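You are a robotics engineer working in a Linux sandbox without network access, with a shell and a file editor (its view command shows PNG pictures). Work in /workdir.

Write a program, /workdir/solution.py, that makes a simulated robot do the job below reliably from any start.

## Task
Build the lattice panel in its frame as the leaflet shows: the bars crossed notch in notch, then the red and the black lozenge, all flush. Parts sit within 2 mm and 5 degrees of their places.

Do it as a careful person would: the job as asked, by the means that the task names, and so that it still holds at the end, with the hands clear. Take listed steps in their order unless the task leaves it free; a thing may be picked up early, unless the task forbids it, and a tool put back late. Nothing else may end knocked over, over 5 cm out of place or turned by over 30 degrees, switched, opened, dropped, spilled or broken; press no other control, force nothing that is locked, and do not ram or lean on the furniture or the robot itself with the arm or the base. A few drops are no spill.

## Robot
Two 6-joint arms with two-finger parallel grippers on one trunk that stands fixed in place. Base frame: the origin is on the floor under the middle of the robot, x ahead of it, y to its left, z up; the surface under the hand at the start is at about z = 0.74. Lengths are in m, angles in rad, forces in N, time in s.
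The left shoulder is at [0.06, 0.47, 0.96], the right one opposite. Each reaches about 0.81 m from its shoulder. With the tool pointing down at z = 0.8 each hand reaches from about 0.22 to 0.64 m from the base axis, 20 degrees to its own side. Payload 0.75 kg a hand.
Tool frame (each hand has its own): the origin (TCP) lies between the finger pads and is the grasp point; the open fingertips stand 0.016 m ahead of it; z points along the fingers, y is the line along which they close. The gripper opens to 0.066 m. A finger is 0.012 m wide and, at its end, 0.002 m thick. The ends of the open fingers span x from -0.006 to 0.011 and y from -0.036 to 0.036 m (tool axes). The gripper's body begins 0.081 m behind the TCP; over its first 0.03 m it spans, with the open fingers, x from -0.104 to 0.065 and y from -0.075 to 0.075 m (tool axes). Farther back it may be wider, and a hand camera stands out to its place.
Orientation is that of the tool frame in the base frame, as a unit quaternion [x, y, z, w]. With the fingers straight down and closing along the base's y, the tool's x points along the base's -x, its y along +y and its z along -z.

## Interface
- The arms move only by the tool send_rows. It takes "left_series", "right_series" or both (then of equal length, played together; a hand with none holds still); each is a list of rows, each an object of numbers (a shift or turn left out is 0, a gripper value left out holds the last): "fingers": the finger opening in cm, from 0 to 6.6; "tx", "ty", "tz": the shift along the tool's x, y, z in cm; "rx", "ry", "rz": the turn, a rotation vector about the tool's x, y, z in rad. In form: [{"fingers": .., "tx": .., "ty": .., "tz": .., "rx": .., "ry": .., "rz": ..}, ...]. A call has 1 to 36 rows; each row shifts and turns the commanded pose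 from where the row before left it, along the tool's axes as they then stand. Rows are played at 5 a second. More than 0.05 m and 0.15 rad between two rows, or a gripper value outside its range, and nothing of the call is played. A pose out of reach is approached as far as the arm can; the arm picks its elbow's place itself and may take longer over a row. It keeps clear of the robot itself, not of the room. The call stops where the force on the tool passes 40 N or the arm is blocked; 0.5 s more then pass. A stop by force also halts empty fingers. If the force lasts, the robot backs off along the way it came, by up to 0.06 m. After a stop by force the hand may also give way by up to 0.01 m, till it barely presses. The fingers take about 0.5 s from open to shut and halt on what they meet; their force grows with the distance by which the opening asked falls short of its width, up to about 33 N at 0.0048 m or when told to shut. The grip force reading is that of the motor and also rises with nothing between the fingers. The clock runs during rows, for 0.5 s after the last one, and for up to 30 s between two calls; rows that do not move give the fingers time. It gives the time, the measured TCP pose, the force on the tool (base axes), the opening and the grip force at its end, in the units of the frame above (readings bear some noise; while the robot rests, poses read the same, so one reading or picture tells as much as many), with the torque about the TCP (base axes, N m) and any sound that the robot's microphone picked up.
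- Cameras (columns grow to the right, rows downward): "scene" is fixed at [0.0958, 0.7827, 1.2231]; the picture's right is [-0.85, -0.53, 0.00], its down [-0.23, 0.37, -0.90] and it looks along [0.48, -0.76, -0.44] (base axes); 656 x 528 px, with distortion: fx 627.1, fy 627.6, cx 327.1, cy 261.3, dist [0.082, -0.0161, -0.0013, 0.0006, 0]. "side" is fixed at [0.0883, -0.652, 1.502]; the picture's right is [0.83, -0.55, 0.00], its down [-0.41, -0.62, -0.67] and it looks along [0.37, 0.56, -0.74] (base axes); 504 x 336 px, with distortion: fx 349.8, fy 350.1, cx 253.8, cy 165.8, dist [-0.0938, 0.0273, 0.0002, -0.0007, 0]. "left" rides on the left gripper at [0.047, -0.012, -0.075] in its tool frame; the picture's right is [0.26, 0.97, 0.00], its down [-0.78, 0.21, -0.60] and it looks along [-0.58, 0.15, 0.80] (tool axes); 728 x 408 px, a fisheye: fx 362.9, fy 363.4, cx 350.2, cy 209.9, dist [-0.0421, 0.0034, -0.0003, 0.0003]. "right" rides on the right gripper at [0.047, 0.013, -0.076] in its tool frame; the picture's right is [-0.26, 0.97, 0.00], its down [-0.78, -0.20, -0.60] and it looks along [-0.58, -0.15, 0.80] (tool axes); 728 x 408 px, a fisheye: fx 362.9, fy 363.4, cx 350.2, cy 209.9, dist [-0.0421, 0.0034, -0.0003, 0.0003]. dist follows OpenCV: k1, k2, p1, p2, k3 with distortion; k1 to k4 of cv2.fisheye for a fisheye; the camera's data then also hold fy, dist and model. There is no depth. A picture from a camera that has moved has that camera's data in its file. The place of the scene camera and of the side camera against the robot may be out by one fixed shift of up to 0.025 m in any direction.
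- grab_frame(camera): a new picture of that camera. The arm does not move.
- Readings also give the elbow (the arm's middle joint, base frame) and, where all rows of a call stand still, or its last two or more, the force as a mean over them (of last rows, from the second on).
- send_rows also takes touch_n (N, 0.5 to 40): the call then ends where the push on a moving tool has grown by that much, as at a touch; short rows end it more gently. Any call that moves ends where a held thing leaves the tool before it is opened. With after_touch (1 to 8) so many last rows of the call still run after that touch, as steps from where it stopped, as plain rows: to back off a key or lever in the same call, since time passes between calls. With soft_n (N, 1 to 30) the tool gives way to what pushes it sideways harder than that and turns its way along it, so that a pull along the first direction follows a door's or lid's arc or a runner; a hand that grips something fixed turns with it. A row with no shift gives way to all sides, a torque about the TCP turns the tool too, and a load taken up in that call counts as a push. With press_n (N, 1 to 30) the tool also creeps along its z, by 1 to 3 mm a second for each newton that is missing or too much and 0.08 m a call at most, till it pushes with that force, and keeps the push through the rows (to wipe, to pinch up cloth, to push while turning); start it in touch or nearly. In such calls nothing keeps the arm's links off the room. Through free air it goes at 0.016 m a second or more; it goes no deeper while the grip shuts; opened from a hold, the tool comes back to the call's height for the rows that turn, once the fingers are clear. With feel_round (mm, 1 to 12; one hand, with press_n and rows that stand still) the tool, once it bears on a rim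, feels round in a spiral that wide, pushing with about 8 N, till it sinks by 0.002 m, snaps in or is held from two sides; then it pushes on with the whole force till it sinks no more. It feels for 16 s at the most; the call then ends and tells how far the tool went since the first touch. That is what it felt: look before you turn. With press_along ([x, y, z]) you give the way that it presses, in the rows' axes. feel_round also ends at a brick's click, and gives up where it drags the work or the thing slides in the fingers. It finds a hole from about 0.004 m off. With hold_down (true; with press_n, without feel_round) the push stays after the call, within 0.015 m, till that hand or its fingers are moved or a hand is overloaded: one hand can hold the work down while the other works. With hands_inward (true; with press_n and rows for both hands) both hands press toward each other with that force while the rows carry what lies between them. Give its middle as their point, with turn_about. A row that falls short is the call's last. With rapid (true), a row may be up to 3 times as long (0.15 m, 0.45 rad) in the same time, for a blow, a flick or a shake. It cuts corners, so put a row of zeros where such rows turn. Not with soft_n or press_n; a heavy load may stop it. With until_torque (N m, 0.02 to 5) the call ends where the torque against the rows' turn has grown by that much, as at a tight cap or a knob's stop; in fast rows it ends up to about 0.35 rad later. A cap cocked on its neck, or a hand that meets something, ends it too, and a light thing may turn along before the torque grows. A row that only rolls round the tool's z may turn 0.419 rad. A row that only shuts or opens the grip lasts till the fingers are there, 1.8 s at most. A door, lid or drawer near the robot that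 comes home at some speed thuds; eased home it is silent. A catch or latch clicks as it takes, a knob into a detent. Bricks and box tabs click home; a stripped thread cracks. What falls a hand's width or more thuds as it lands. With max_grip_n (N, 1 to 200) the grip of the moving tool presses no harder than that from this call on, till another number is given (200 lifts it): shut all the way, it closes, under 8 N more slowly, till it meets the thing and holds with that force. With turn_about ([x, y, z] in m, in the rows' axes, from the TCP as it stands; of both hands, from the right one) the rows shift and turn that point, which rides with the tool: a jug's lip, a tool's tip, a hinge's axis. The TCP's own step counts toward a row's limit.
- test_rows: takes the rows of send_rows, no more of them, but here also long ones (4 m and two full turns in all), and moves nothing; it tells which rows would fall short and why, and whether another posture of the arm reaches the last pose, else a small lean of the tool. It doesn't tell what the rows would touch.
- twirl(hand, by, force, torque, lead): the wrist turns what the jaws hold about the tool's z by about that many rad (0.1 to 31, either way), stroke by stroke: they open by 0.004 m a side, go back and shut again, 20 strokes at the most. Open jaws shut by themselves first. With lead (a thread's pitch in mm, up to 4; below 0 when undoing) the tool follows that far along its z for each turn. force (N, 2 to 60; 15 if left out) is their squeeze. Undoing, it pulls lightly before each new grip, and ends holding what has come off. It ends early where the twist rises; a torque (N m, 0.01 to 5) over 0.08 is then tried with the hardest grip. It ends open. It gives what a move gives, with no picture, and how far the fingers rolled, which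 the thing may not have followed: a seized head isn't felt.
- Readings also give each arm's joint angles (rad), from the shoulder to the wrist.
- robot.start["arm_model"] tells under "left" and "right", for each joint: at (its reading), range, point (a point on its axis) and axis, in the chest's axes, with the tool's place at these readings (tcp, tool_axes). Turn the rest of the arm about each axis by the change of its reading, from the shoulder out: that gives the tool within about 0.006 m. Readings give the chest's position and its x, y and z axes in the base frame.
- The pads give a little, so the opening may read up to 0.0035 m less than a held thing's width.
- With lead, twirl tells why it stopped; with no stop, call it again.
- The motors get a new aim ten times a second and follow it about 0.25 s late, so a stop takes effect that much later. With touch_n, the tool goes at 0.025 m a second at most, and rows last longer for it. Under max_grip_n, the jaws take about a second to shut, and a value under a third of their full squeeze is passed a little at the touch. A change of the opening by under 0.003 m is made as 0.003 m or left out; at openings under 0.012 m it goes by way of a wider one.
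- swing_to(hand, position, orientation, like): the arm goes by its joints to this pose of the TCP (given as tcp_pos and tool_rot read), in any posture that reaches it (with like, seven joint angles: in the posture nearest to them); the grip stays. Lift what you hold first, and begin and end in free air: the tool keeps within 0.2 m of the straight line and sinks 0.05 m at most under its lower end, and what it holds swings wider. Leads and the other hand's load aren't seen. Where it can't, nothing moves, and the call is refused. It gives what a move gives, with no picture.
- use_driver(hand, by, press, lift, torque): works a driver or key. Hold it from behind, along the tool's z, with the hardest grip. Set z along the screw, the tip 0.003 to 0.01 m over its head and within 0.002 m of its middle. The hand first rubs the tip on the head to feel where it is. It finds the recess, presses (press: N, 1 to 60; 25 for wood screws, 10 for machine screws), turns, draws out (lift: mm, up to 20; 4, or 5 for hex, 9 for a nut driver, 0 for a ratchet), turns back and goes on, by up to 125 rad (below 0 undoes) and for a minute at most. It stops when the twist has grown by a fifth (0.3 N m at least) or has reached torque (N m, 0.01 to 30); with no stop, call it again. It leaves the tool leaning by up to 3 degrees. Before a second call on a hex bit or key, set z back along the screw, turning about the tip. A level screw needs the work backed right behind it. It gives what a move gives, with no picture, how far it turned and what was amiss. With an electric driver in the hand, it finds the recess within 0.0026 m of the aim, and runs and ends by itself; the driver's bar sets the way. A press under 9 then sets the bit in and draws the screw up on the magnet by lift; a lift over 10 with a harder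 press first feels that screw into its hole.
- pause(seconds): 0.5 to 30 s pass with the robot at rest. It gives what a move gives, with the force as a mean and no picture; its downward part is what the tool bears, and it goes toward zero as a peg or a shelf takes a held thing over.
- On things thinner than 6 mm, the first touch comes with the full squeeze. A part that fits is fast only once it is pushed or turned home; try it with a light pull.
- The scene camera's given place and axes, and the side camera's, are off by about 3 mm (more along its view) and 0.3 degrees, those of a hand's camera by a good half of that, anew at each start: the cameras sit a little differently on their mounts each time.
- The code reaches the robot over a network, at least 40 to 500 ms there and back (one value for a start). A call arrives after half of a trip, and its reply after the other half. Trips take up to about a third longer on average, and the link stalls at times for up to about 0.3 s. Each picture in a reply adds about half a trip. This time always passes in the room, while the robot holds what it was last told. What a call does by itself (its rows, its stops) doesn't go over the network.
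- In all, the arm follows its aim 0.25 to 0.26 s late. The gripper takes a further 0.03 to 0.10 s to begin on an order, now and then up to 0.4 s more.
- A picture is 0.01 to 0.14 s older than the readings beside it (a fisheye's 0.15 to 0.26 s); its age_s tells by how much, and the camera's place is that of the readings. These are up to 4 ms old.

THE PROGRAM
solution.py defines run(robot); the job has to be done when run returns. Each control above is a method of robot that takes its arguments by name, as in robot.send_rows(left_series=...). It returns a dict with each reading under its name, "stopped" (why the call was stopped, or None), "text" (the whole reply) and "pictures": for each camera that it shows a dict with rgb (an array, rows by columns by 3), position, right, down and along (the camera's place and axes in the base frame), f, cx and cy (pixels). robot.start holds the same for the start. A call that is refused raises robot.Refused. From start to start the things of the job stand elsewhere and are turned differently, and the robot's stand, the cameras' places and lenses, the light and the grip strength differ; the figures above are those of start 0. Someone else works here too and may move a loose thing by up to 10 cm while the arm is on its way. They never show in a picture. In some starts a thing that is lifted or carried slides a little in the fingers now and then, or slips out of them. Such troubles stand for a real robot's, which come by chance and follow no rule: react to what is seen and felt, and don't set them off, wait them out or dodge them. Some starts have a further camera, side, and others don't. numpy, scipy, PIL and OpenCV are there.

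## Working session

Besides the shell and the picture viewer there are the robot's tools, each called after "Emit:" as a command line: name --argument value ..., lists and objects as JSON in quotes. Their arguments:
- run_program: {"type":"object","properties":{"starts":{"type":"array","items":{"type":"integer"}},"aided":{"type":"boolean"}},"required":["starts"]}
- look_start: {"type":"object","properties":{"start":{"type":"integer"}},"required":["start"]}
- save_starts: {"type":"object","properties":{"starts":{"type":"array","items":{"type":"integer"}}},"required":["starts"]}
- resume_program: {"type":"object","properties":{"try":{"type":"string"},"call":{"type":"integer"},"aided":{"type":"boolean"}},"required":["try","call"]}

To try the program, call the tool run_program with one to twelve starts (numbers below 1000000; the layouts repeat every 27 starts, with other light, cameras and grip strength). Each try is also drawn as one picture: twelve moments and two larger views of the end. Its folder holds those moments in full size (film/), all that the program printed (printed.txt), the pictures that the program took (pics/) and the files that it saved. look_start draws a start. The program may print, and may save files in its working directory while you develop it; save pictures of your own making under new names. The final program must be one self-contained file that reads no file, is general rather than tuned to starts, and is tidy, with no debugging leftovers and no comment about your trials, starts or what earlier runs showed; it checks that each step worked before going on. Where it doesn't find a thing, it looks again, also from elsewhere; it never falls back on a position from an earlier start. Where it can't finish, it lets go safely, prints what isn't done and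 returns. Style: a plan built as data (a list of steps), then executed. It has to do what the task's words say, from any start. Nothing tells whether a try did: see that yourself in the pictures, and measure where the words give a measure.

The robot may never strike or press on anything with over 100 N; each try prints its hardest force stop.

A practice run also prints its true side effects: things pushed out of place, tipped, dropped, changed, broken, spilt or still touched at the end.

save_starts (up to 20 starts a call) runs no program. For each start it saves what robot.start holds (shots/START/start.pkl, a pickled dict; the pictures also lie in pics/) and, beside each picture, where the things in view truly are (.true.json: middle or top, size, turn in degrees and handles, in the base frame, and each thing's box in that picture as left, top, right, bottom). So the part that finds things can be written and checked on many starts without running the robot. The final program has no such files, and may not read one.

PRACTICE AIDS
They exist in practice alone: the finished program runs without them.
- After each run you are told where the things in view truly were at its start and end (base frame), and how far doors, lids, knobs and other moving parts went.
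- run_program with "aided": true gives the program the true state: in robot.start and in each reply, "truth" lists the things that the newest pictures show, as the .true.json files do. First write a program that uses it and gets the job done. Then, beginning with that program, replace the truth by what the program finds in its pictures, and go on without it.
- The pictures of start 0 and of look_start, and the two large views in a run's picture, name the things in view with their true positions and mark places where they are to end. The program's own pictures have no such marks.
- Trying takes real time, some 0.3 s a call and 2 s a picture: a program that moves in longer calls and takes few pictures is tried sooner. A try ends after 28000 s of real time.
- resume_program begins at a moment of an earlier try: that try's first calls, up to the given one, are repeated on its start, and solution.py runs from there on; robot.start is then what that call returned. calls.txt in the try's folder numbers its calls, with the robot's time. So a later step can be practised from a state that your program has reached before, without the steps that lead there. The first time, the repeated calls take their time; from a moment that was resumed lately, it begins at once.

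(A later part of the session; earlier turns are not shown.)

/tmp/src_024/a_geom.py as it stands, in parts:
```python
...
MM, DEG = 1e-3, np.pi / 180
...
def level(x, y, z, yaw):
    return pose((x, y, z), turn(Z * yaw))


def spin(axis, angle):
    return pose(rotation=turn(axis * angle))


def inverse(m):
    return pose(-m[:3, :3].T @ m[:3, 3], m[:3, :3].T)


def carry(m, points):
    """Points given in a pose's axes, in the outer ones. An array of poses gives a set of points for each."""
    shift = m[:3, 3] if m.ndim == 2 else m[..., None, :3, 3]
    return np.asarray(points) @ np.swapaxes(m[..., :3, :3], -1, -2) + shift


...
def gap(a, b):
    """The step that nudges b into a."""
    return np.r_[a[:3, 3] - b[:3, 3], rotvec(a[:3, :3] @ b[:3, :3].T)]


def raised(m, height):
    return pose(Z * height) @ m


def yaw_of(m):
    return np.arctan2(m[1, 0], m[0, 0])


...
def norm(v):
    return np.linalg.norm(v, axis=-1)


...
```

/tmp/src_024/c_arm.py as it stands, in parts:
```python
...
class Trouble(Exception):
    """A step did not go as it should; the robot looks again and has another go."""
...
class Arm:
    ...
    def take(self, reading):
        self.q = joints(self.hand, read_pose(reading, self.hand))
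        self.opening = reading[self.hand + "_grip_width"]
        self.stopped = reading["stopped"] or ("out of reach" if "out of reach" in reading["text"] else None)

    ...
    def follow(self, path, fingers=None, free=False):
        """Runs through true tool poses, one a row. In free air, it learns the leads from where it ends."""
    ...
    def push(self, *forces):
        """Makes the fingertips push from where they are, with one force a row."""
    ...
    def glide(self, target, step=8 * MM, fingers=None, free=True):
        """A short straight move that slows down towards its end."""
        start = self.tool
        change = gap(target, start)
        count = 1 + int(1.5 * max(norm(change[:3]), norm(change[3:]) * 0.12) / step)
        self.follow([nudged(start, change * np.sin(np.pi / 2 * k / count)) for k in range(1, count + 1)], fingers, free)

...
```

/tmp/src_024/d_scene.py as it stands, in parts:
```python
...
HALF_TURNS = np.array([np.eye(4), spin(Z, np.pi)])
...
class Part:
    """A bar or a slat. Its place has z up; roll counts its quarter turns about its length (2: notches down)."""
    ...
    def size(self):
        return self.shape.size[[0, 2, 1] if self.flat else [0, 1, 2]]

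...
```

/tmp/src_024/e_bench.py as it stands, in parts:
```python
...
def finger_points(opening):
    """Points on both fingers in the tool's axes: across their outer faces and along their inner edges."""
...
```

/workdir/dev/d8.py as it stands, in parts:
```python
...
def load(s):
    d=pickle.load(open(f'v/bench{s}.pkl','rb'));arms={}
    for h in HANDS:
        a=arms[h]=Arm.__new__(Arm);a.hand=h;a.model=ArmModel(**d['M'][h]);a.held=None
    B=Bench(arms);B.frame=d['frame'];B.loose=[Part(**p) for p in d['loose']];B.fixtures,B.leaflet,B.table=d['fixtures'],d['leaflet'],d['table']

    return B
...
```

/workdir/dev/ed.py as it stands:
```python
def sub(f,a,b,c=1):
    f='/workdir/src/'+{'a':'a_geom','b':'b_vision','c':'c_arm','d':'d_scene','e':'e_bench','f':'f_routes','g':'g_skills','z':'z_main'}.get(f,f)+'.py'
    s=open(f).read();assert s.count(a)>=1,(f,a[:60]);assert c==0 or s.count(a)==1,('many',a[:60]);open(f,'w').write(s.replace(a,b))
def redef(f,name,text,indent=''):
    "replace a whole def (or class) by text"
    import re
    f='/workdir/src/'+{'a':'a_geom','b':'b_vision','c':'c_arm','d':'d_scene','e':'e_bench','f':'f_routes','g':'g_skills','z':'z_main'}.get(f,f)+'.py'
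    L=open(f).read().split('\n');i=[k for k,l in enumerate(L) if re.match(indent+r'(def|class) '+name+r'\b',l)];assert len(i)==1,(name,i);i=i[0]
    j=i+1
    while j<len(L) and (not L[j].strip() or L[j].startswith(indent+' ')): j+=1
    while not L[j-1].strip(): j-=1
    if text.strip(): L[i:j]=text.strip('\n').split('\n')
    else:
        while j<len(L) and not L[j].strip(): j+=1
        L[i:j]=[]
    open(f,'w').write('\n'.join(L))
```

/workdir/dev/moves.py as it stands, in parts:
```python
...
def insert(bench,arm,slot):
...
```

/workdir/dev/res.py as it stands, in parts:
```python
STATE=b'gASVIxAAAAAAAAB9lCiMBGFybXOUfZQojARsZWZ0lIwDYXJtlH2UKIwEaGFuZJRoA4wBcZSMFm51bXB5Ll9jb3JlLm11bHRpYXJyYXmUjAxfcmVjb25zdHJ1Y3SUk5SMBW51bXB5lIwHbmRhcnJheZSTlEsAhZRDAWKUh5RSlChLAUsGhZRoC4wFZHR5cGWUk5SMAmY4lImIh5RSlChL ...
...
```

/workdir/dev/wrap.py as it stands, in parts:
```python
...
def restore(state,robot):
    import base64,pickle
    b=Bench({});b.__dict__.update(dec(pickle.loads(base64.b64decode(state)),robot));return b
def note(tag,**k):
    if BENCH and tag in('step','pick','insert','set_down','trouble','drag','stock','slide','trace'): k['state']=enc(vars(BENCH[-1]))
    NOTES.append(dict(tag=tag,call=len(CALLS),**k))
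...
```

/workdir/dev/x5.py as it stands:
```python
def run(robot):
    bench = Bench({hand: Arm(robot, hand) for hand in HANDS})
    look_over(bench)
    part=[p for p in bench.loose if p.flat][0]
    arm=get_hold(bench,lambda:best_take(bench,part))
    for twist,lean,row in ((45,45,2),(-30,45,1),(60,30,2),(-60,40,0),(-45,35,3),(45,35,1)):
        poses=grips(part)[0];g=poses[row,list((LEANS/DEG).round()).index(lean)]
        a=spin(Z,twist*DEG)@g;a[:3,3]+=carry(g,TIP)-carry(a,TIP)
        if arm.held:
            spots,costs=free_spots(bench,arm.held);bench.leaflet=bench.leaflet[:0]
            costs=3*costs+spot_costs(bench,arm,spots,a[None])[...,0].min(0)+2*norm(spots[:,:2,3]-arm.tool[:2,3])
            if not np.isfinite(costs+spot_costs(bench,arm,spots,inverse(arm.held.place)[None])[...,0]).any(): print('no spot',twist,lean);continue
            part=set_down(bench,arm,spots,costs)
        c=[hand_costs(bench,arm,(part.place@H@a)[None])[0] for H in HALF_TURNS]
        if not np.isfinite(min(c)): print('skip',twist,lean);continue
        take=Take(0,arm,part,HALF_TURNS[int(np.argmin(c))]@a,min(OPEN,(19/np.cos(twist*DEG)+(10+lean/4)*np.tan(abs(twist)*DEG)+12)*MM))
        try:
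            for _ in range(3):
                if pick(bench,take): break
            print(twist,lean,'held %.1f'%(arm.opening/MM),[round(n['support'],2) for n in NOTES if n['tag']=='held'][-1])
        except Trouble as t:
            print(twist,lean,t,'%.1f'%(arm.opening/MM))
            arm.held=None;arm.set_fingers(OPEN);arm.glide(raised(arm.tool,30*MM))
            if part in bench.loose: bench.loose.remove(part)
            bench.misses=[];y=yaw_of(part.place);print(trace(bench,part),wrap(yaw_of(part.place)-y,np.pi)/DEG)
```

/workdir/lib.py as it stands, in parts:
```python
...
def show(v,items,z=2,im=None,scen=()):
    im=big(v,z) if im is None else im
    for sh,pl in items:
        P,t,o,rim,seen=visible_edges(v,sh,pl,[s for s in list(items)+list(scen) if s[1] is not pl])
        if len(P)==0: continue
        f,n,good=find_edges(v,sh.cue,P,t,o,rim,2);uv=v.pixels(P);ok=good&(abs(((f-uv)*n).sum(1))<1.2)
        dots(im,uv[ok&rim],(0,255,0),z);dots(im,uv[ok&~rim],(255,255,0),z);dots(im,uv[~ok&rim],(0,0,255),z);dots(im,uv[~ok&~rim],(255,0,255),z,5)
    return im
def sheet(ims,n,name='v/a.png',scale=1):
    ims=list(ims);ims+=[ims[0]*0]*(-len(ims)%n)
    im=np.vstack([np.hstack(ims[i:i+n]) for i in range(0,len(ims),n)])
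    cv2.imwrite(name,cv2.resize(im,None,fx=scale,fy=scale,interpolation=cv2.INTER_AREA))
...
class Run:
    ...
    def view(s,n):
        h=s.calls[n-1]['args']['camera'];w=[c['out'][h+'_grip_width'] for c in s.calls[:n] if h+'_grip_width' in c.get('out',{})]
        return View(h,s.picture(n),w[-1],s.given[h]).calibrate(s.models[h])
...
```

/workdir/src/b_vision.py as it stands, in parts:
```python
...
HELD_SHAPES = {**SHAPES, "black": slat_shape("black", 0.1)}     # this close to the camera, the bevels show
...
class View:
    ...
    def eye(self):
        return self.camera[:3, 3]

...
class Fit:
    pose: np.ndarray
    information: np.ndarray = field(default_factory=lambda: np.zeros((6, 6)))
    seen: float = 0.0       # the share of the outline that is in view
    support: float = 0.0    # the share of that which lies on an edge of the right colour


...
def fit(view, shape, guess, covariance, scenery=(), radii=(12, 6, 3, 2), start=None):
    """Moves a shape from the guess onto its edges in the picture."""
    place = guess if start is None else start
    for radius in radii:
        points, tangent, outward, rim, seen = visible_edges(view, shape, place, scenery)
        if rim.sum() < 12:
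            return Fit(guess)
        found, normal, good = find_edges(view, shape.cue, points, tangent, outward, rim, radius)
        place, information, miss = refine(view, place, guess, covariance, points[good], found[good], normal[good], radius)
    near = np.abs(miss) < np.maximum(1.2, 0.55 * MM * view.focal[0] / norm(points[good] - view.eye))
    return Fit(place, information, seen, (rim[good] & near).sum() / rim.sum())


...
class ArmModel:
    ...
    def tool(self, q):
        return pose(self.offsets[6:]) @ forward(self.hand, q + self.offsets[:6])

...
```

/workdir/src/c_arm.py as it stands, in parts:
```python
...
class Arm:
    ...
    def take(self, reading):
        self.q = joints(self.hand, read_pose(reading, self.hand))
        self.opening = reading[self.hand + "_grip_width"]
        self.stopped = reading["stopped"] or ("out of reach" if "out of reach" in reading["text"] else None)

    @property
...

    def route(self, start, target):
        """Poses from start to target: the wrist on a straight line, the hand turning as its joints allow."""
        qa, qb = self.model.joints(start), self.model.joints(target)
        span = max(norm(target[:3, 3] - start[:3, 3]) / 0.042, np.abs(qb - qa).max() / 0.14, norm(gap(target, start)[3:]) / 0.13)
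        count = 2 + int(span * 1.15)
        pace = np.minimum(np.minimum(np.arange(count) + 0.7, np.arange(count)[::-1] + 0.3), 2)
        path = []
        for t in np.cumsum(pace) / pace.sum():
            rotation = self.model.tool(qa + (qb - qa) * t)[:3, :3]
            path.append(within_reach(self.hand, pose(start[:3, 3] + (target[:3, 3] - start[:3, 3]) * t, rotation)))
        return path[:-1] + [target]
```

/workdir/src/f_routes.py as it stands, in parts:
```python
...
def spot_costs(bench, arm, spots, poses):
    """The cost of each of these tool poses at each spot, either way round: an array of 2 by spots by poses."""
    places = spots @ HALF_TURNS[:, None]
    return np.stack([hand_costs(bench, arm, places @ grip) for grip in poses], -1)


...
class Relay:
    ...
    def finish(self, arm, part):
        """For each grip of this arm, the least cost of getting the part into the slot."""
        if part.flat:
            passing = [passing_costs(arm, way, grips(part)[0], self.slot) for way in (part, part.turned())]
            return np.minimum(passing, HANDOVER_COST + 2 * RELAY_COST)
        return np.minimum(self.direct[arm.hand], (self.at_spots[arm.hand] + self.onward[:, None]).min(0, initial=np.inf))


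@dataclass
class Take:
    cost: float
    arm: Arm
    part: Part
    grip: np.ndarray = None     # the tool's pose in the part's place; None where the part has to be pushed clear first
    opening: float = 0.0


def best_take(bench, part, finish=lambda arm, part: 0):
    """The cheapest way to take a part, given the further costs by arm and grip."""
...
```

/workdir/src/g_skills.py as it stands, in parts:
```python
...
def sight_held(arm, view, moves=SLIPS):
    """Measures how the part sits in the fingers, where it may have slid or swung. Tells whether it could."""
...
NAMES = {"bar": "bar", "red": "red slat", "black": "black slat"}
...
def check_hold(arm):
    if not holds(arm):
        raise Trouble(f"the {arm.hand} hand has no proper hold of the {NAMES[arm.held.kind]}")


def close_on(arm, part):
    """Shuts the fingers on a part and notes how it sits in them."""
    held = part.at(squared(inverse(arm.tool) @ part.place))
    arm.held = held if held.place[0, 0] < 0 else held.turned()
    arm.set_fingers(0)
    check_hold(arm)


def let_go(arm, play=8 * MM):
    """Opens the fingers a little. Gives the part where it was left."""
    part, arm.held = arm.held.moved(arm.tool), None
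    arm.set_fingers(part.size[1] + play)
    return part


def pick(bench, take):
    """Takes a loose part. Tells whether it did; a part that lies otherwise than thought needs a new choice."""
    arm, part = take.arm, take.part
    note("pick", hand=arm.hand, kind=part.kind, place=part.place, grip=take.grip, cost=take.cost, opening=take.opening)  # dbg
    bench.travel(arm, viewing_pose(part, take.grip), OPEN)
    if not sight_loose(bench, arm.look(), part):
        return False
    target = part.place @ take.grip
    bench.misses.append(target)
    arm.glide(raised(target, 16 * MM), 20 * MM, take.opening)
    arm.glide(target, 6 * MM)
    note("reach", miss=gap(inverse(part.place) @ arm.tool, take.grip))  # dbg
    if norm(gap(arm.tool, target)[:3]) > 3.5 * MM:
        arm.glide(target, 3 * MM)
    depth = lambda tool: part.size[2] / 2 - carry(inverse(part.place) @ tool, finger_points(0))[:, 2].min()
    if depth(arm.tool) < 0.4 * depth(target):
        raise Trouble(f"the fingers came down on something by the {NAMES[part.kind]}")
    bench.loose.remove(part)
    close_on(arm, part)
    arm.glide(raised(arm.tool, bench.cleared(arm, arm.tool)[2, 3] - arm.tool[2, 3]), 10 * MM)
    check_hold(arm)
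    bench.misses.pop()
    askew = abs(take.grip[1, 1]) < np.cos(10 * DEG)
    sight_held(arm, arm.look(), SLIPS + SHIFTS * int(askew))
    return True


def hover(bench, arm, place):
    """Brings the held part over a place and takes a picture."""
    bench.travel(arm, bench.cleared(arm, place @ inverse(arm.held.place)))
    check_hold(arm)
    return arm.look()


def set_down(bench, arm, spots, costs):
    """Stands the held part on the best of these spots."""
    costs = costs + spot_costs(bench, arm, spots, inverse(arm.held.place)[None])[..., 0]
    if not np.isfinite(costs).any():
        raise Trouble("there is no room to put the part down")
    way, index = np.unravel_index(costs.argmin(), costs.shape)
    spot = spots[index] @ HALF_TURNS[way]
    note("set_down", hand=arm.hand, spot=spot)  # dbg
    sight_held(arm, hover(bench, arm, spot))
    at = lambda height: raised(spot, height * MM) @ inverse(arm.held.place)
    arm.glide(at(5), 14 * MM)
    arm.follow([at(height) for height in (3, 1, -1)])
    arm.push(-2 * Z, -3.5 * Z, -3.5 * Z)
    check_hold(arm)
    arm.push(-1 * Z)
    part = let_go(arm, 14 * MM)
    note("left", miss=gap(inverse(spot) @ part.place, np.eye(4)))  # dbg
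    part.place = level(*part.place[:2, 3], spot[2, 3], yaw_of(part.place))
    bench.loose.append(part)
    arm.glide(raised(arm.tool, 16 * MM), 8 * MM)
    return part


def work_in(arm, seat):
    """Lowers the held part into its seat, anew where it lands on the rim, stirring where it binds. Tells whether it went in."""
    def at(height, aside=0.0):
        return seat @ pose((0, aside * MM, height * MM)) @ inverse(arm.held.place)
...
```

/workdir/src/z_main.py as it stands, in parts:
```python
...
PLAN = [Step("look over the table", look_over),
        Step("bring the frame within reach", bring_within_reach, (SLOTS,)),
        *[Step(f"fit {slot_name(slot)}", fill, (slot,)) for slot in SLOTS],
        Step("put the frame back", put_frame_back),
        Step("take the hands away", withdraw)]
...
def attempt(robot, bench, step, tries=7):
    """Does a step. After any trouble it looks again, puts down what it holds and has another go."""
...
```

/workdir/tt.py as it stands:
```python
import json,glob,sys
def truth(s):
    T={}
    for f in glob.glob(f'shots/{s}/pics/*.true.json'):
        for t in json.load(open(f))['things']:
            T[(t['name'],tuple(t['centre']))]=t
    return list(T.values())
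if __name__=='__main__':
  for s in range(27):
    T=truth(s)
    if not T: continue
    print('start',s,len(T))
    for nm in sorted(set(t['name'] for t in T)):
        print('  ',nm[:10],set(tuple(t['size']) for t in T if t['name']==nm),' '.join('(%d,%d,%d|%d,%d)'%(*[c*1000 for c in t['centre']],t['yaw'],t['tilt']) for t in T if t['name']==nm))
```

View /workdir/v/a.png

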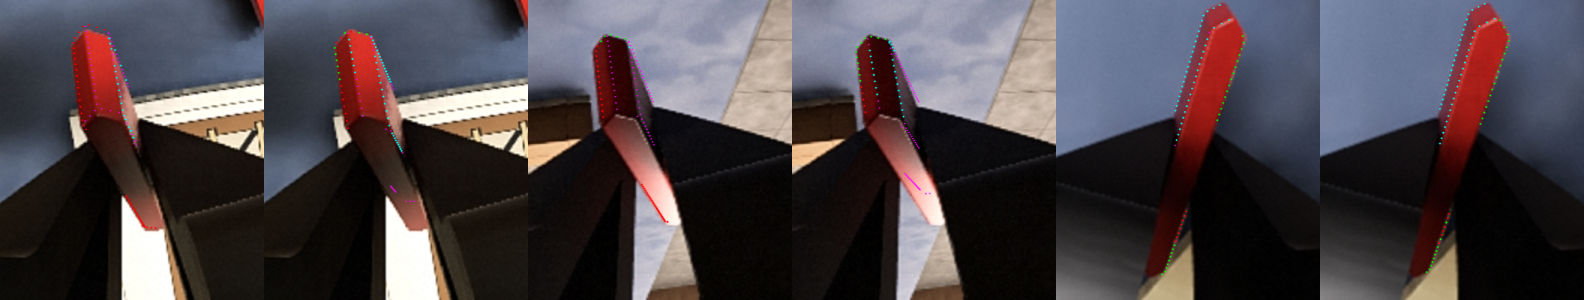

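```bash
cd /workdir && cat > /tmp/e.py <<'E'
import sys;sys.path.insert(0,'/workdir/dev')
from ed import *
sub('b',"""    return Fit(place, information, seen, (rim[good] & near).sum() / rim.sum())""",
"""    return Fit(place, information, seen, (rim[good] & near).sum() / max(rim.sum(), 28))""")
sub('b',"""# the share of that which lies on an edge of the right colour""","""# the share of that which lies on an edge of the right colour; less for a scrap of outline""")
sub('c',"""        self.opening = reading[self.hand + "_grip_width"]
""","""        self.opening = reading[self.hand + "_grip_width"]
        self.bearing = reading[self.hand + "_wrist_force"][2]
""")
sub('c',"""    def route(self, start, target):""","""    def touch_down(self, target):
        \"\"\"Comes down by small steps through a pose just over the table, until the fingertips rest on it.\"\"\"
        idle = max(self.bearing, 1.0)
        for height in range(3, -3, -1):
            self.glide(raised(target, height * MM), 6 * MM, free=False)
            note("touch", height=height, bearing=self.bearing, idle=idle, at=(self.tool - target)[2, 3] / MM)  # dbg
            if self.bearing > idle + 4:
                return

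    def route(self, start, target):""")
sub('g',"""    arm.glide(target, 6 * MM)
    note("reach", miss=gap(inverse(part.place) @ arm.tool, take.grip))  # dbg
    if norm(gap(arm.tool, target)[:3]) > 3.5 * MM:
        arm.glide(target, 3 * MM)
    depth = lambda tool: part.size[2] / 2 - carry(inverse(part.place) @ tool, finger_points(0))[:, 2].min()
    if depth(arm.tool) < 0.4 * depth(target):
        raise Trouble(f"the fingers came down on something by the {NAMES[part.kind]}")
    bench.loose.remove(part)
    close_on(arm, part)
""","""    if part.flat:
        arm.touch_down(target)
    else:
        arm.glide(target, 6 * MM)
        if norm(gap(arm.tool, target)[:3]) > 3.5 * MM:
            arm.glide(target, 3 * MM)
    note("reach", miss=gap(inverse(part.place) @ arm.tool, take.grip))  # dbg
    depth = part.size[2] / 2 - carry(take.grip, finger_points(0))[:, 2].min()
    short = arm.tool[2, 3] - target[2, 3]
    if short > (0.9 if part.flat else 0.6) * depth:
        raise Trouble(f"the fingers came down on something by the {NAMES[part.kind]}")
    if arm.bearing > 12:
        arm.glide(raised(arm.tool, 0.5 * MM), free=False)
    bench.loose.remove(part)
    close_on(arm, part.at(raised(part.place, short * 0.7 * part.flat)))
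""")
redef('g','set_down','''
def set_down(bench, arm, spots, costs):
    """Stands the held part on the best of these spots; on one end first, where it has swung too far in the fingers."""
    for slope in np.array([0, 15, -15, 30, -30, 50, -50]) * DEG:
        grip = raised(spin(Y, slope), np.sin(abs(slope)) * arm.held.size[0] / 2)
        totals = costs + spot_costs(bench, arm, spots, (grip @ inverse(arm.held.place))[None])[..., 0]
        if np.isfinite(totals).any():
            break
    else:
        raise Trouble("there is no room to put the part down")
    way, index = np.unravel_index(totals.argmin(), totals.shape)
    spot = spots[index] @ HALF_TURNS[way]
    note("set_down", hand=arm.hand, spot=spot, slope=slope)  # dbg
    sight_held(arm, hover(bench, arm, spot @ grip))
    at = lambda height: raised(spot @ grip, height * MM) @ inverse(arm.held.place)
    arm.glide(at(5), 14 * MM)
    arm.follow([at(height) for height in (3, 1, -1)])
    arm.push(-2 * Z, -3.5 * Z, -3.5 * Z)
    check_hold(arm)
    arm.push(-1 * Z)
    part = let_go(arm, 14 * MM)
    note("left", miss=gap(inverse(spot) @ part.place, np.eye(4)))  # dbg
    part.place = level(*part.place[:2, 3], spot[2, 3], yaw_of(part.place))
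    bench.loose.append(part)
    arm.glide(raised(arm.tool, 16 * MM), 8 * MM)
''')
E
python3 /tmp/e.py; grep -n "set_down(" src/*.py; cat dev/rs.py; cat dev/x5.py; cat dev/drops.py; cat dev/moves.py
```

```text
src/g_skills.py:229:def set_down(bench, arm, spots, costs):
src/z_main.py:64:        set_down(bench, arm, spots, costs + 3 * norm(spots[:, :2, 3] - bench.frame[:2, 3] - shift[:2]))
src/z_main.py:92:                set_down(bench, arm, *laying_spots(bench, arm.held.moved(arm.tool), slot))
src/z_main.py:101:            set_down(bench, arm, relay.spots, relay.onward + 1.5 * norm(relay.spots[:, :2, 3] - arm.tool[:2, 3]))
src/z_main.py:136:            set_down(bench, arm, spots, costs + 3 * norm(spots[:, :2, 3] - arm.tool[:2, 3]))
from lib import *
import base64
# rs.py RUN CALL main.py [z]: builds solution.py with STATE = the bench at that call
R=Run(sys.argv[1]);c=int(sys.argv[2]);N=[n for n in R.notes if n['call']<=c]
S=[n['state'] for n in N if n['call']==c and 'state' in n]
if S: S=S[-1]
else:
    last=lambda tag:[n for n in N if n['tag']==tag][-1]
    ins=last('insert');st=last('stock');arms={}
    for h in HANDS:
        f=[n for n in N if n['tag']=='follow' and n['hand']==h][-1]
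        o=[k['out'] for k in R.calls[:c] if h+'_grip_width' in k.get('out',{})][-1]
        slot=SLOTS[ins['slot']]
        arms[h]=('arm',dict(hand=h,q=f['got'],opening=o[h+'_grip_width'],stopped=None,aim=forward(h,f['wanted']+f['lead']),given_mount=R.given[h],model=('model',vars(R.models[h])),lead_error=np.zeros((2,6)),
            held=('part',slot.kind,ins['held'],slot.roll) if h==ins['hand'] and ins['call']==c else None))
    fr=last('frame')['pose'] if [n for n in N if n['tag']=='frame'] else last('cal')['frame']
    S=dict(arms=arms,frame=level(*fr[:2,3],PANEL,yaw_of(fr)),home=last('cal')['frame'],filled=[('slot',k) for k in range(ins['slot'])],fixtures=st['fixtures'],leaflet=st['leaflet'],table=st['table'])
open('dev/res.py','w').write('\nSTATE=%r\n'%base64.b64encode(pickle.dumps(S))+(open('src/z_main.py').read() if 'z' in sys.argv[4:] else '')+open(sys.argv[3]).read())
os.system('./build.sh dev/res.py')

def run(robot):
    bench = Bench({hand: Arm(robot, hand) for hand in HANDS})
    look_over(bench)
    part=[p for p in bench.loose if p.flat][0]
    arm=get_hold(bench,lambda:best_take(bench,part))
    for twist,lean,row in ((45,45,2),(-30,45,1),(60,30,2),(-60,40,0),(-45,35,3),(45,35,1)):
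        poses=grips(part)[0];g=poses[row,list((LEANS/DEG).round()).index(lean)]
        a=spin(Z,twist*DEG)@g;a[:3,3]+=carry(g,TIP)-carry(a,TIP)
        if arm.held:
            spots,costs=free_spots(bench,arm.held);bench.leaflet=bench.leaflet[:0]
            costs=3*costs+spot_costs(bench,arm,spots,a[None])[...,0].min(0)+2*norm(spots[:,:2,3]-arm.tool[:2,3])
            if not np.isfinite(costs+spot_costs(bench,arm,spots,inverse(arm.held.place)[None])[...,0]).any(): print('no spot',twist,lean);continue
            part=set_down(bench,arm,spots,costs)
        c=[hand_costs(bench,arm,(part.place@H@a)[None])[0] for H in HALF_TURNS]
        if not np.isfinite(min(c)): print('skip',twist,lean);continue
        take=Take(0,arm,part,HALF_TURNS[int(np.argmin(c))]@a,min(OPEN,(19/np.cos(twist*DEG)+(10+lean/4)*np.tan(abs(twist)*DEG)+12)*MM))
        try:
            for _ in range(3):
                if pick(bench,take): break
            print(twist,lean,'held %.1f'%(arm.opening/MM),[round(n['support'],2) for n in NOTES if n['tag']=='held'][-1])
        except Trouble as t:
            print(twist,lean,t,'%.1f'%(arm.opening/MM))
            arm.held=None;arm.set_fingers(OPEN);arm.glide(raised(arm.tool,30*MM))
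            if part in bench.loose: bench.loose.remove(part)
            bench.misses=[];y=yaw_of(part.place);print(trace(bench,part),wrap(yaw_of(part.place)-y,np.pi)/DEG)

# injected drops: the fingers let go somewhere along a carry
import os as _os
_rng=np.random.default_rng(int(abs(np.random.default_rng().normal())*1e6))
DROPS=[0];_send=Arm.send;_travel=Bench.travel;_work=work_in;ARMED=[0]
def _s(self,rows,fingers=None):
    if ARMED[0] and self.held is not None and holds(self) and len(rows)>2:
        ARMED[0]=0;DROPS[0]+=1;k=len(rows)-1 if _rng.random()<.3 else int(len(rows)*_rng.uniform(.2,1))
        _send(self,rows[:k]+[dict(rows[k],fingers=self.opening*100+.6)]+[{}]);_send(self,[{},{}],0);self.aim=forward(self.hand,self.q)
        note('dropped',kind=self.held.kind,place=self.tool@self.held.place)
        raise Trouble('injected drop')
    _send(self,rows,fingers)
Arm.send=_s
def _t(self,arm,*a,**k):
    if arm.held is not None and not arm.held.flat and LAST[0]!=len(self.filled) and _rng.random()<P_DROP[arm.held.kind]: ARMED[0]=1;LAST[0]=len(self.filled)
    _travel(self,arm,*a,**k);ARMED[0]=0
LAST=[-1];P_DROP={'bar':.35,'red':.3,'black':.25}
Bench.travel=_t

# injected "someone moved it": the belief is displaced just before the arm sets out
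P_DROP.update(bar=.15,red=.12,black=.06)
_pick=pick;_insert=insert;MOVED=[-1,0,0,0]
def _offset(about,yaw):
    d=_rng.uniform(.02,.1)*turn(Z*_rng.uniform(0,6.3))@X
    return pose(about+d)@spin(Z,_rng.uniform(-yaw,yaw)*DEG)@pose(-about)
def pick(bench,take):
    part=take.part;floor=bench.floor_under(part)
    if MOVED[0]!=len(bench.filled) and not part.traced:
        if floor==TABLE and MOVED[1]<2 and _rng.random()<.5:
            for _ in range(50):
                m=_offset(part.place[:3,3],30);pts=carry(m@part.place,part.outline*(1,1,0));pts[:,2]=TABLE+3*MM
                if bench.room(pts,part).min()>8*MM and np.isfinite(take.arm.effort((m@part.place@take.grip)[None]))[0]:
                    note('moved',what='part',m=m,place=part.place);part.place=m@part.place;MOVED[0]=len(bench.filled);MOVED[1]+=1;break
        elif floor==SLOT_FLOOR and MOVED[2]<1 and _rng.random()<.12:
            foot=lambda p:p.place[:3,3]*(1,1,0)+(TABLE+MM)*Z
            k=int(np.argmin([distance_to([b],foot(part)) for b in bench.fixtures]));b=bench.fixtures[k].copy()
            for _ in range(50):
                m=_offset(part.place[:3,3],10)
                if np.isfinite(take.arm.effort((m@part.place@take.grip)[None]))[0]:
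                    note('moved',what='fixture',m=m,place=part.place)
                    for p in bench.loose:
                        if distance_to([b],foot(p))<0: p.place=m@p.place
                    n=b[:,:3]@m[:3,:3].T;bench.fixtures[k]=np.c_[n,b[:,3]+n@m[:3,3]];MOVED[0]=len(bench.filled);MOVED[2]+=1;break
    return _pick(bench,take)
def insert(bench,arm,slot):
    if MOVED[0]!=len(bench.filled) and MOVED[3]<1 and _rng.random()<.1:
        old=bench.frame
        for _ in range(50):
            m=_offset(old[:3,3],10);bench.frame=m@old
            if np.isfinite(held_seat_costs(bench,arm,slot).min()):
                note('moved',what='frame',m=m,place=old);bench.home=pose(gap(bench.frame,old)[:3])@bench.home;MOVED[0]=len(bench.filled);MOVED[3]+=1;break
        else: bench.frame=old
    return _insert(bench,arm,slot)
```

```bash
cd /workdir && grep -l "restore(" dev/*.py | head; ls dev | tr '\n' ' '; cat > dev/cont.py <<'E'

def run(robot):
    bench=restore(STATE,robot)
    for arm in bench.arms.values(): arm.take(robot.start) if arm.hand+'_tcp_pos' in robot.start else None
    for step in PLAN[2+len(bench.filled):][:STEPS]:
        if not attempt(robot,bench,step,3): print('failed',step.text);break
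STEPS=1
E
./r dev/rs.py 027_start97 253 dev/cont.py z
```

```text
dev/res.py
dev/wrap.py
dev/x20.py
a1.py a2.py a3.py a4.py b1.py b2.py b3.py b4.py b5.py b6.py c1.py c2.py c3.py c4.py d1.py d2.py d3.py d4.py d5.py d6.py d7.py d8.py d9.py drops.py e.py e1.py e2.py e3.py e4.py ed.py ends.py ev.py f1.py f2.py f3.py f4.py f5.py f6.py f7.py f8.py film.py g1.py g2.py g3.py h1.py i1.py i2.py i3.py i4.py i5.py j1.py j2.py j3.py k0.py l1.py m1.py mb.py mkres.py moves.py n1.py n2.py n3.py o1.py o2.py o3.py o4.py o5.py o6.py plot.py pp.py q1.py q2.py q3.py q4.py replay.py res.py rs.py t1.py t2.py tmp.py v0.py wrap.py x1.py x2.py x20.py x3.py x4.py x5.py 2171 solution.py
```

Emit:
resume_program --try "027_start97" --call 253 --aided true

```text
start 97: the program ran to its end; ended at 606 s after 29 calls; force stops 0; side effects: none; picture: runs/028_start97/film.png
truly, at the start (base frame, m): 
truly, at the end (base frame, m): lattice frame middle [0.392, 0.024, 0.752], turned -83.0 degrees; notched lattice bar middle [0.4, -0.034, 0.754], turned 7.0 degrees; notched lattice bar middle [0.392, 0.024, 0.754], turned 7.0 degrees; notched lattice bar middle [0.385, 0.081, 0.754], turned 7.0 degrees; notched lattice bar middle [0.335, 0.017, 0.754], turned -83.0 degrees; notched lattice bar middle [0.392, 0.024, 0.754], turned -83.0 degrees; notched lattice bar middle [0.45, 0.031, 0.754], turned -83.0 degrees; red lacquered slat middle [0.418, 0.056, 0.753], turned 142.0 degrees; red lacquered slat middle [0.425, -0.002, 0.753], turned 53.0 degrees; red lacquered slat middle [0.36, 0.048, 0.753], turned 53.0 degrees; red lacquered slat middle [0.367, -0.009, 0.753], turned -38.0 degrees; black lacquered slat middle [0.623, -0.327, 0.749], turned 62.0 degrees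; black lacquered slat middle [0.313, -0.176, 0.749], turned -14.0 degrees; black lacquered slat middle [0.302, -0.266, 0.749], turned 40.0 degrees; black lacquered slat middle [0.536, -0.179, 0.749], turned 169.0 degrees; black lacquered slat middle [0.444, -0.434, 0.749], turned -179.0 degrees
real 87 cpu 3 calls 29
```

```bash
cd /workdir && cat > dev/q5.py <<'E'
from lib import *
d=sorted(glob.glob('runs/'+sys.argv[1]))
for x in d:
    L=pickle.load(open(x+'/log.pkl','rb'))
    for k in L['notes']:
        if k['tag']=='touch': print(x[5:],k['call'],k['height'],k['bearing'],k['idle'],round(k['at'],1))
        if k['tag'] in('held','offered') and len(d)==1: print('  ',k['tag'],k['call'],round(k['support'],2),k['step'][:3]/MM,k['step'][3:]/DEG)
E
./r dev/q5.py '028*'; ./r dev/h1.py '027*' | cut -c1-250
```

```text
028_start97 4 3 7.3 1.9 1.7
   held 7 0.92 [-1.81  0.39 -0.48] [-0.05 -0.27  0.21]
   held 9 0.98 [ 0.23  0.39 -0.06] [-0.19 -0.17  0.22]
   offered 11 0.74 [-0.46  0.4   1.3 ] [-0.07  0.32  0.91]
   held 17 0.8 [0.05 0.47 0.28] [-1.31 -0.13  0.04]
   held 20 0.91 [0.64 0.38 0.92] [-0.21  0.02  0.04]
027_start100 DRAG 
  56: Pl-12/5 81 h97 I0 h83 24 13 5 2 s-1 [70 -0.1 -0.3] 
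  76: Pl-12/0 92 h96 I1 h85 25 14 10 s10 s10 I1 h95(0,-1|6) 26 15 7 1 [72 -0.2 -0.2] 
  211: Pr1/0 77 h94 I7 h94 26 16 15 s10 s2 -1 [71 0.6 -0.0] 
  447: Pr26/0 75 h100 D h100 Pr-18/15 59 h100 h97 OFFERED h97 D h94 Pl-1/0 79 h95 I17 h82 25 13 6 -0 [79 0.2 0.1] DRAG
027_start101 Pl1/0 52 h100 D h100 DRAG 
  144: Pl-12/10 92 h100 I4 h93 24 15 7 1 s-1 [64 0.2 0.0] 
  377: Pr-1/20 68 h81 I13 h26 24 19 22 16 16 s9 s7 5 s2 s-0 [80 -0.5 0.0] 
027_start102 Pr-1/0 72 h87 D h92 DRAG 
  70: Pl-12/15 88 h98 I0 h97 26 14 10 s4 -1 [65 0.3 -0.0] 
  90: Pl-12/0 89 h99 I1 h100 27 14 8 s5 1 s-0 [68 0.2 -0.0] 
  257: Pr4/10 79 h100 I9 h92 26 11 5 -1 [68 3.0 0.9] PRESS-1.8 [81 -0.9 0.0] 
  395: Pr-1/15 58 h29 I14 h77 24 17 21 17 25 17 22 17 I14 h80 26 17 24 17 8 s3 2 s1 [69 0.0 1.1] 
  468: Pr18/10 4R! !!471 a black slat is not where it was!! T67 
027_start103 DRAG 
  110: Pl12/15 91 h98 I3 h96 25 13 12 s11 s5 -2 [70 0.2 0.3] 
  130: Pl12/15 90 h98 I4 h98 24 13 12 s7 3 s2 s2 [70 0.0 0.0] 
  259: Pr-6/35 76 h98 D h88(-0,-4|10) Pl1/0 78 h91 I9 h94 24 11 5 -0 [79 0.2 0.2] 
  524: 81 SLIDE T75 Pr18/5 71 h94(2,0|1) h86 OFFERED h89 I17 h68 23 13 4 -1 [72 0.5 0.7] DRAG
027_start108 DRAG 
  404: Pr-1/20 82 h97 I16 h78 28 15 4 2 s2 s2 [76 1.3 0.4] 
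027_start114 
  225: Pr-1/15 77 h100 I9 h94 21 17 22 17 11 s4 4 s0 [79 0.2 1.2] 
027_start119 
  98: Pl-12/20 89 h99 I3 h92 25 14 10 s-0 -1 [67 -0.2 -0.0] 
  242: Pr-6/20 80 h98 I9 h80 25 14 8 4 s3 s3 [80 -0.1 0.9] 
  371: Pr-4/35 58 h34 I14 h9 25 19 21 17 11 s2 -2 [79 0.5 -0.4] 
027_start121 
  206: Pr-1/10 67 h100 I8 h100 25 17 10 s5 4 s3 s-0 [83 0.2 0.2] 
  351: Pr-1/20 44 h92 I14 h100 25 17 24 17 10 s5 4 s4 s1 [64 -0.2 0.7] 
  375: Pr-1/0 78 h100 I15 h98 25 16 8 4 s3 s0 [81 0.4 0.2] 
  414: Pr-1/0 79 h100 I17 h98 25 17 7 7 s6 s5 [77 1.0 -0.2]
027_start123 DRAG 
  390: Pr4/35 58 h59 I16 h57 26 19 22 18 24 19 23 16 6 2 s-1 [72 -0.0 -0.1] 
027_start95 DRAG 
  75: Pl-12/0 90 h100 I1 h85 23 15 7 2 s-1 [64 0.1 -0.2] 
  131: Pl-12/15 80 h100 I4 h77 25 14 8 s3 -0 [58 1.2 0.4] 
  403: Pr-1/25 75 h73 I16 h77 27 15 6 6 s6 s3 [73 -1.1 -0.1] 
027_start97 Pr-1/0 66 h92 D h92 DRAG 
  253: Pr-18/15 83 !!258 the right arm was stopped: stopped in row 1 (right hand): the force on the tool passed its limit at 40 N (the readings are from after the stop); the commanded pose is now the measured one!! T79 
  307: Pr-18/25 78 h92(-2,-8|26) !!315 there is no room to put the part down!! !!355 there is no room to put the part down!! !!394 there is no room to put the part down!! !!433 there is no room to put the part down!! !!472 there is no room to put the
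027_start99 Pr-1/0 65 h83 D h84 Pl-1/0 78 h92 D h97 DRAG 
  140: Pl17/10 91 h100 I3 h92 24 14 12 s12 s11 I3 h89 24 14 6 1 [72 0.2 0.1] 
  239: Pr-1/10 84 h92 I7 h89 25 15 7 2 s-0 [80 -0.4 -0.7] 
  445: Pr6/15 67 h100 I17 h94 24 12 5 -1 [43 -1.5 3.4] PRESS-3.9 [78 0.1 -0.4] DRAG
```

```bash
cd /workdir && cat dev/ev.py; cat > dev/q4.py <<'E'
from lib import *
ims=[]
for d in sorted(glob.glob('runs/027*')):
    R=Run(d[5:])
    for k in R.notes:
        if k['tag']=='held' and k['support']<.6:
            v=R.view(k['call']);p=Part(k['shape'],k['guess'],k['roll'])
            print(d,k['call'],round(k['support'],2),[(x['centre'],x['yaw'],x['tilt']) for x in R.calls[k['call']-1]['out'].get('truth',[]) if norm(np.array(x['centre'])-k['pose'][:3,3])<.025],k['guess'][:3,3]*1000)
            im=show(v,[(HELD_SHAPES[k['shape']],p.pose)],2);im=(255*(im/255.)**.6).astype(np.uint8)
            ims.append(im[60:660,500:960])
sheet(ims,4,scale=.8)
R=Run('027_start102')
for n in (20,30,468,469,470,471,472):
    print(n,R.calls[n-1]['name'],[(x['centre'],x['yaw'],x['tilt']) for x in R.calls[n-1]['out'].get('truth',[]) if 'slat' in x['name'] and abs(x['centre'][0]-.49)<.1 and abs(x['centre'][1]+.2)<.09])
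print([(k['call'],k['tag'],k['place'][:3,3]*1000 if 'place' in k else k['pose'][:3,3]*1000) for k in R.notes if 466<k['call']<524 and k['tag'] in('pick','loose','traced')])
E
./r dev/q4.py
```

```text
from lib import *
# end state by the truth in the log: worst error of each slot's part; and things that moved by themselves
KIND={'notched lattice bar':'bar','red lacquered slat':'red','black lacquered slat':'black'}
def frames(R): return [(i+1,c['out']['truth']) for i,c in enumerate(R.calls) if c.get('out',{}).get('truth')]
if __name__=='__main__':
  for d in sorted(glob.glob('runs/'+sys.argv[1])):
    if not os.path.exists(d+'/log.pkl'): continue
    R=Run(os.path.basename(d));last={};F0=None
    cal=[n for n in R.notes if n['tag']=='cal']
    y=yaw_of(cal[0]['frame']) if cal else 0
    for i,T in frames(R):
        f=[t for t in T if t['name']=='lattice frame']
        if not f: continue
        f=f[0];F=level(*f['centre'][:2],PANEL,y+wrap(f['yaw']*DEG-y,np.pi/2));y=yaw_of(F);F0=F if F0 is None else F0
        for t in T:
            if t['name'] in KIND:
                p=carry(inverse(F),t['centre'])
                for k,s in enumerate(SLOTS):
                    if s.kind==KIND[t['name']] and norm(p-s.place[:3,3])<.012 and abs(wrap(t['yaw']*DEG-y-yaw_of(s.place),np.pi))<.3:
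                        last[k]=(i,(p-s.place[:3,3])/MM,wrap(t['yaw']*DEG-y-yaw_of(s.place),np.pi)/DEG,min(t['tilt'],180-t['tilt']))
    if F0 is None: print(d[5:],'no truth');continue
    print(d[5:],len(last),'seen; oldest',min([v[0] for v in last.values()],default=0),'of',len(R.calls),'max xy %.1f z %.1f yaw %.0f tilt %.0f'%tuple(np.max([(norm(v[1][:2]),v[1][2],abs(v[2]),v[3]) for v in last.values()] or [(0,0,0,0)],0)),'frame moved %.0f mm %.0f deg'%(norm(gap(F,F0)[:2])/MM,gap(F,F0)[5]/DEG),'missing',[k for k in range(18) if k not in last])
runs/027_start100 402 0.5 [([0.739, -0.35, 0.811], 161.0, 14)] [ 740.93 -342.39  809.29]
runs/027_start100 422 0.35 [] [ 682.96 -363.35  810.65]
runs/027_start101 295 0.51 [([0.374, 0.135, 0.814], -135.0, 1)] [371.72 137.37 810.68]
runs/027_start101 386 0.26 [] [316.69  77.95 806.95]
runs/027_start101 483 0.4 [([0.625, -0.089, 0.806], 67.0, 0)] [625.86 -82.31 804.28]
runs/027_start101 485 0.28 [([0.318, -0.083, 0.81], 120.0, 0)] [318.04 -79.66 807.62]
runs/027_start102 229 0.29 [([0.374, 0.006, 0.808], -53.0, 1)] [375.65   4.88 807.38]
runs/027_start102 402 0.29 [] [ 314.05 -255.1   808.38]
runs/027_start119 378 0.34 [] [ 645.02 -463.87  807.18]
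runs/027_start119 380 0.09 [] [553.21  27.69 807.62]
runs/027_start119 455 0.04 [] [ 668.88 -161.39  807.27]
runs/027_start119 457 0.04 [] [373.94  74.78 806.03]
runs/027_start123 211 0.19 [([0.371, 0.033, 0.808], 134.0, 0)] [363.07  36.4  807.67]
runs/027_start123 397 0.59 [([0.595, -0.085, 0.807], 40.0, 1)] [590.46 -81.46 807.78]
runs/027_start123 399 0.57 [([0.368, 0.149, 0.807], 45.0, 1)] [362.2  152.87 807.32]
runs/027_start95 460 0.29 [([0.31, 0.06, 0.813], -139.0, 180)] [312.34  58.43 809.88]
20 grab_frame [([0.407, -0.181, 0.749], 178.0, 0), ([0.49, -0.171, 0.743], -171.0, 90)]
30 send_rows [([0.407, -0.181, 0.749], 178.0, 0), ([0.49, -0.171, 0.743], -171.0, 90)]
468 grab_frame [([0.404, -0.156, 0.743], -176.0, 90)]
469 send_rows [([0.404, -0.156, 0.743], -176.0, 90)]
470 send_rows [([0.404, -0.156, 0.743], -176.0, 90)]
471 grab_frame [([0.404, -0.156, 0.743], -176.0, 90)]
472 send_rows [([0.404, -0.156, 0.743], -176.0, 90)]
[(468, 'pick', array([ 489.36, -174.37,  743.66])), (471, 'loose', array([ 478.04, -187.59,  749.45])), (520, 'traced', array([ 403.36, -158.86,  743.98])), (520, 'pick', array([ 403.36, -158.86,  743.98])), (522, 'loose', array([ 403.63, -159.17,  743.99]))]
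```

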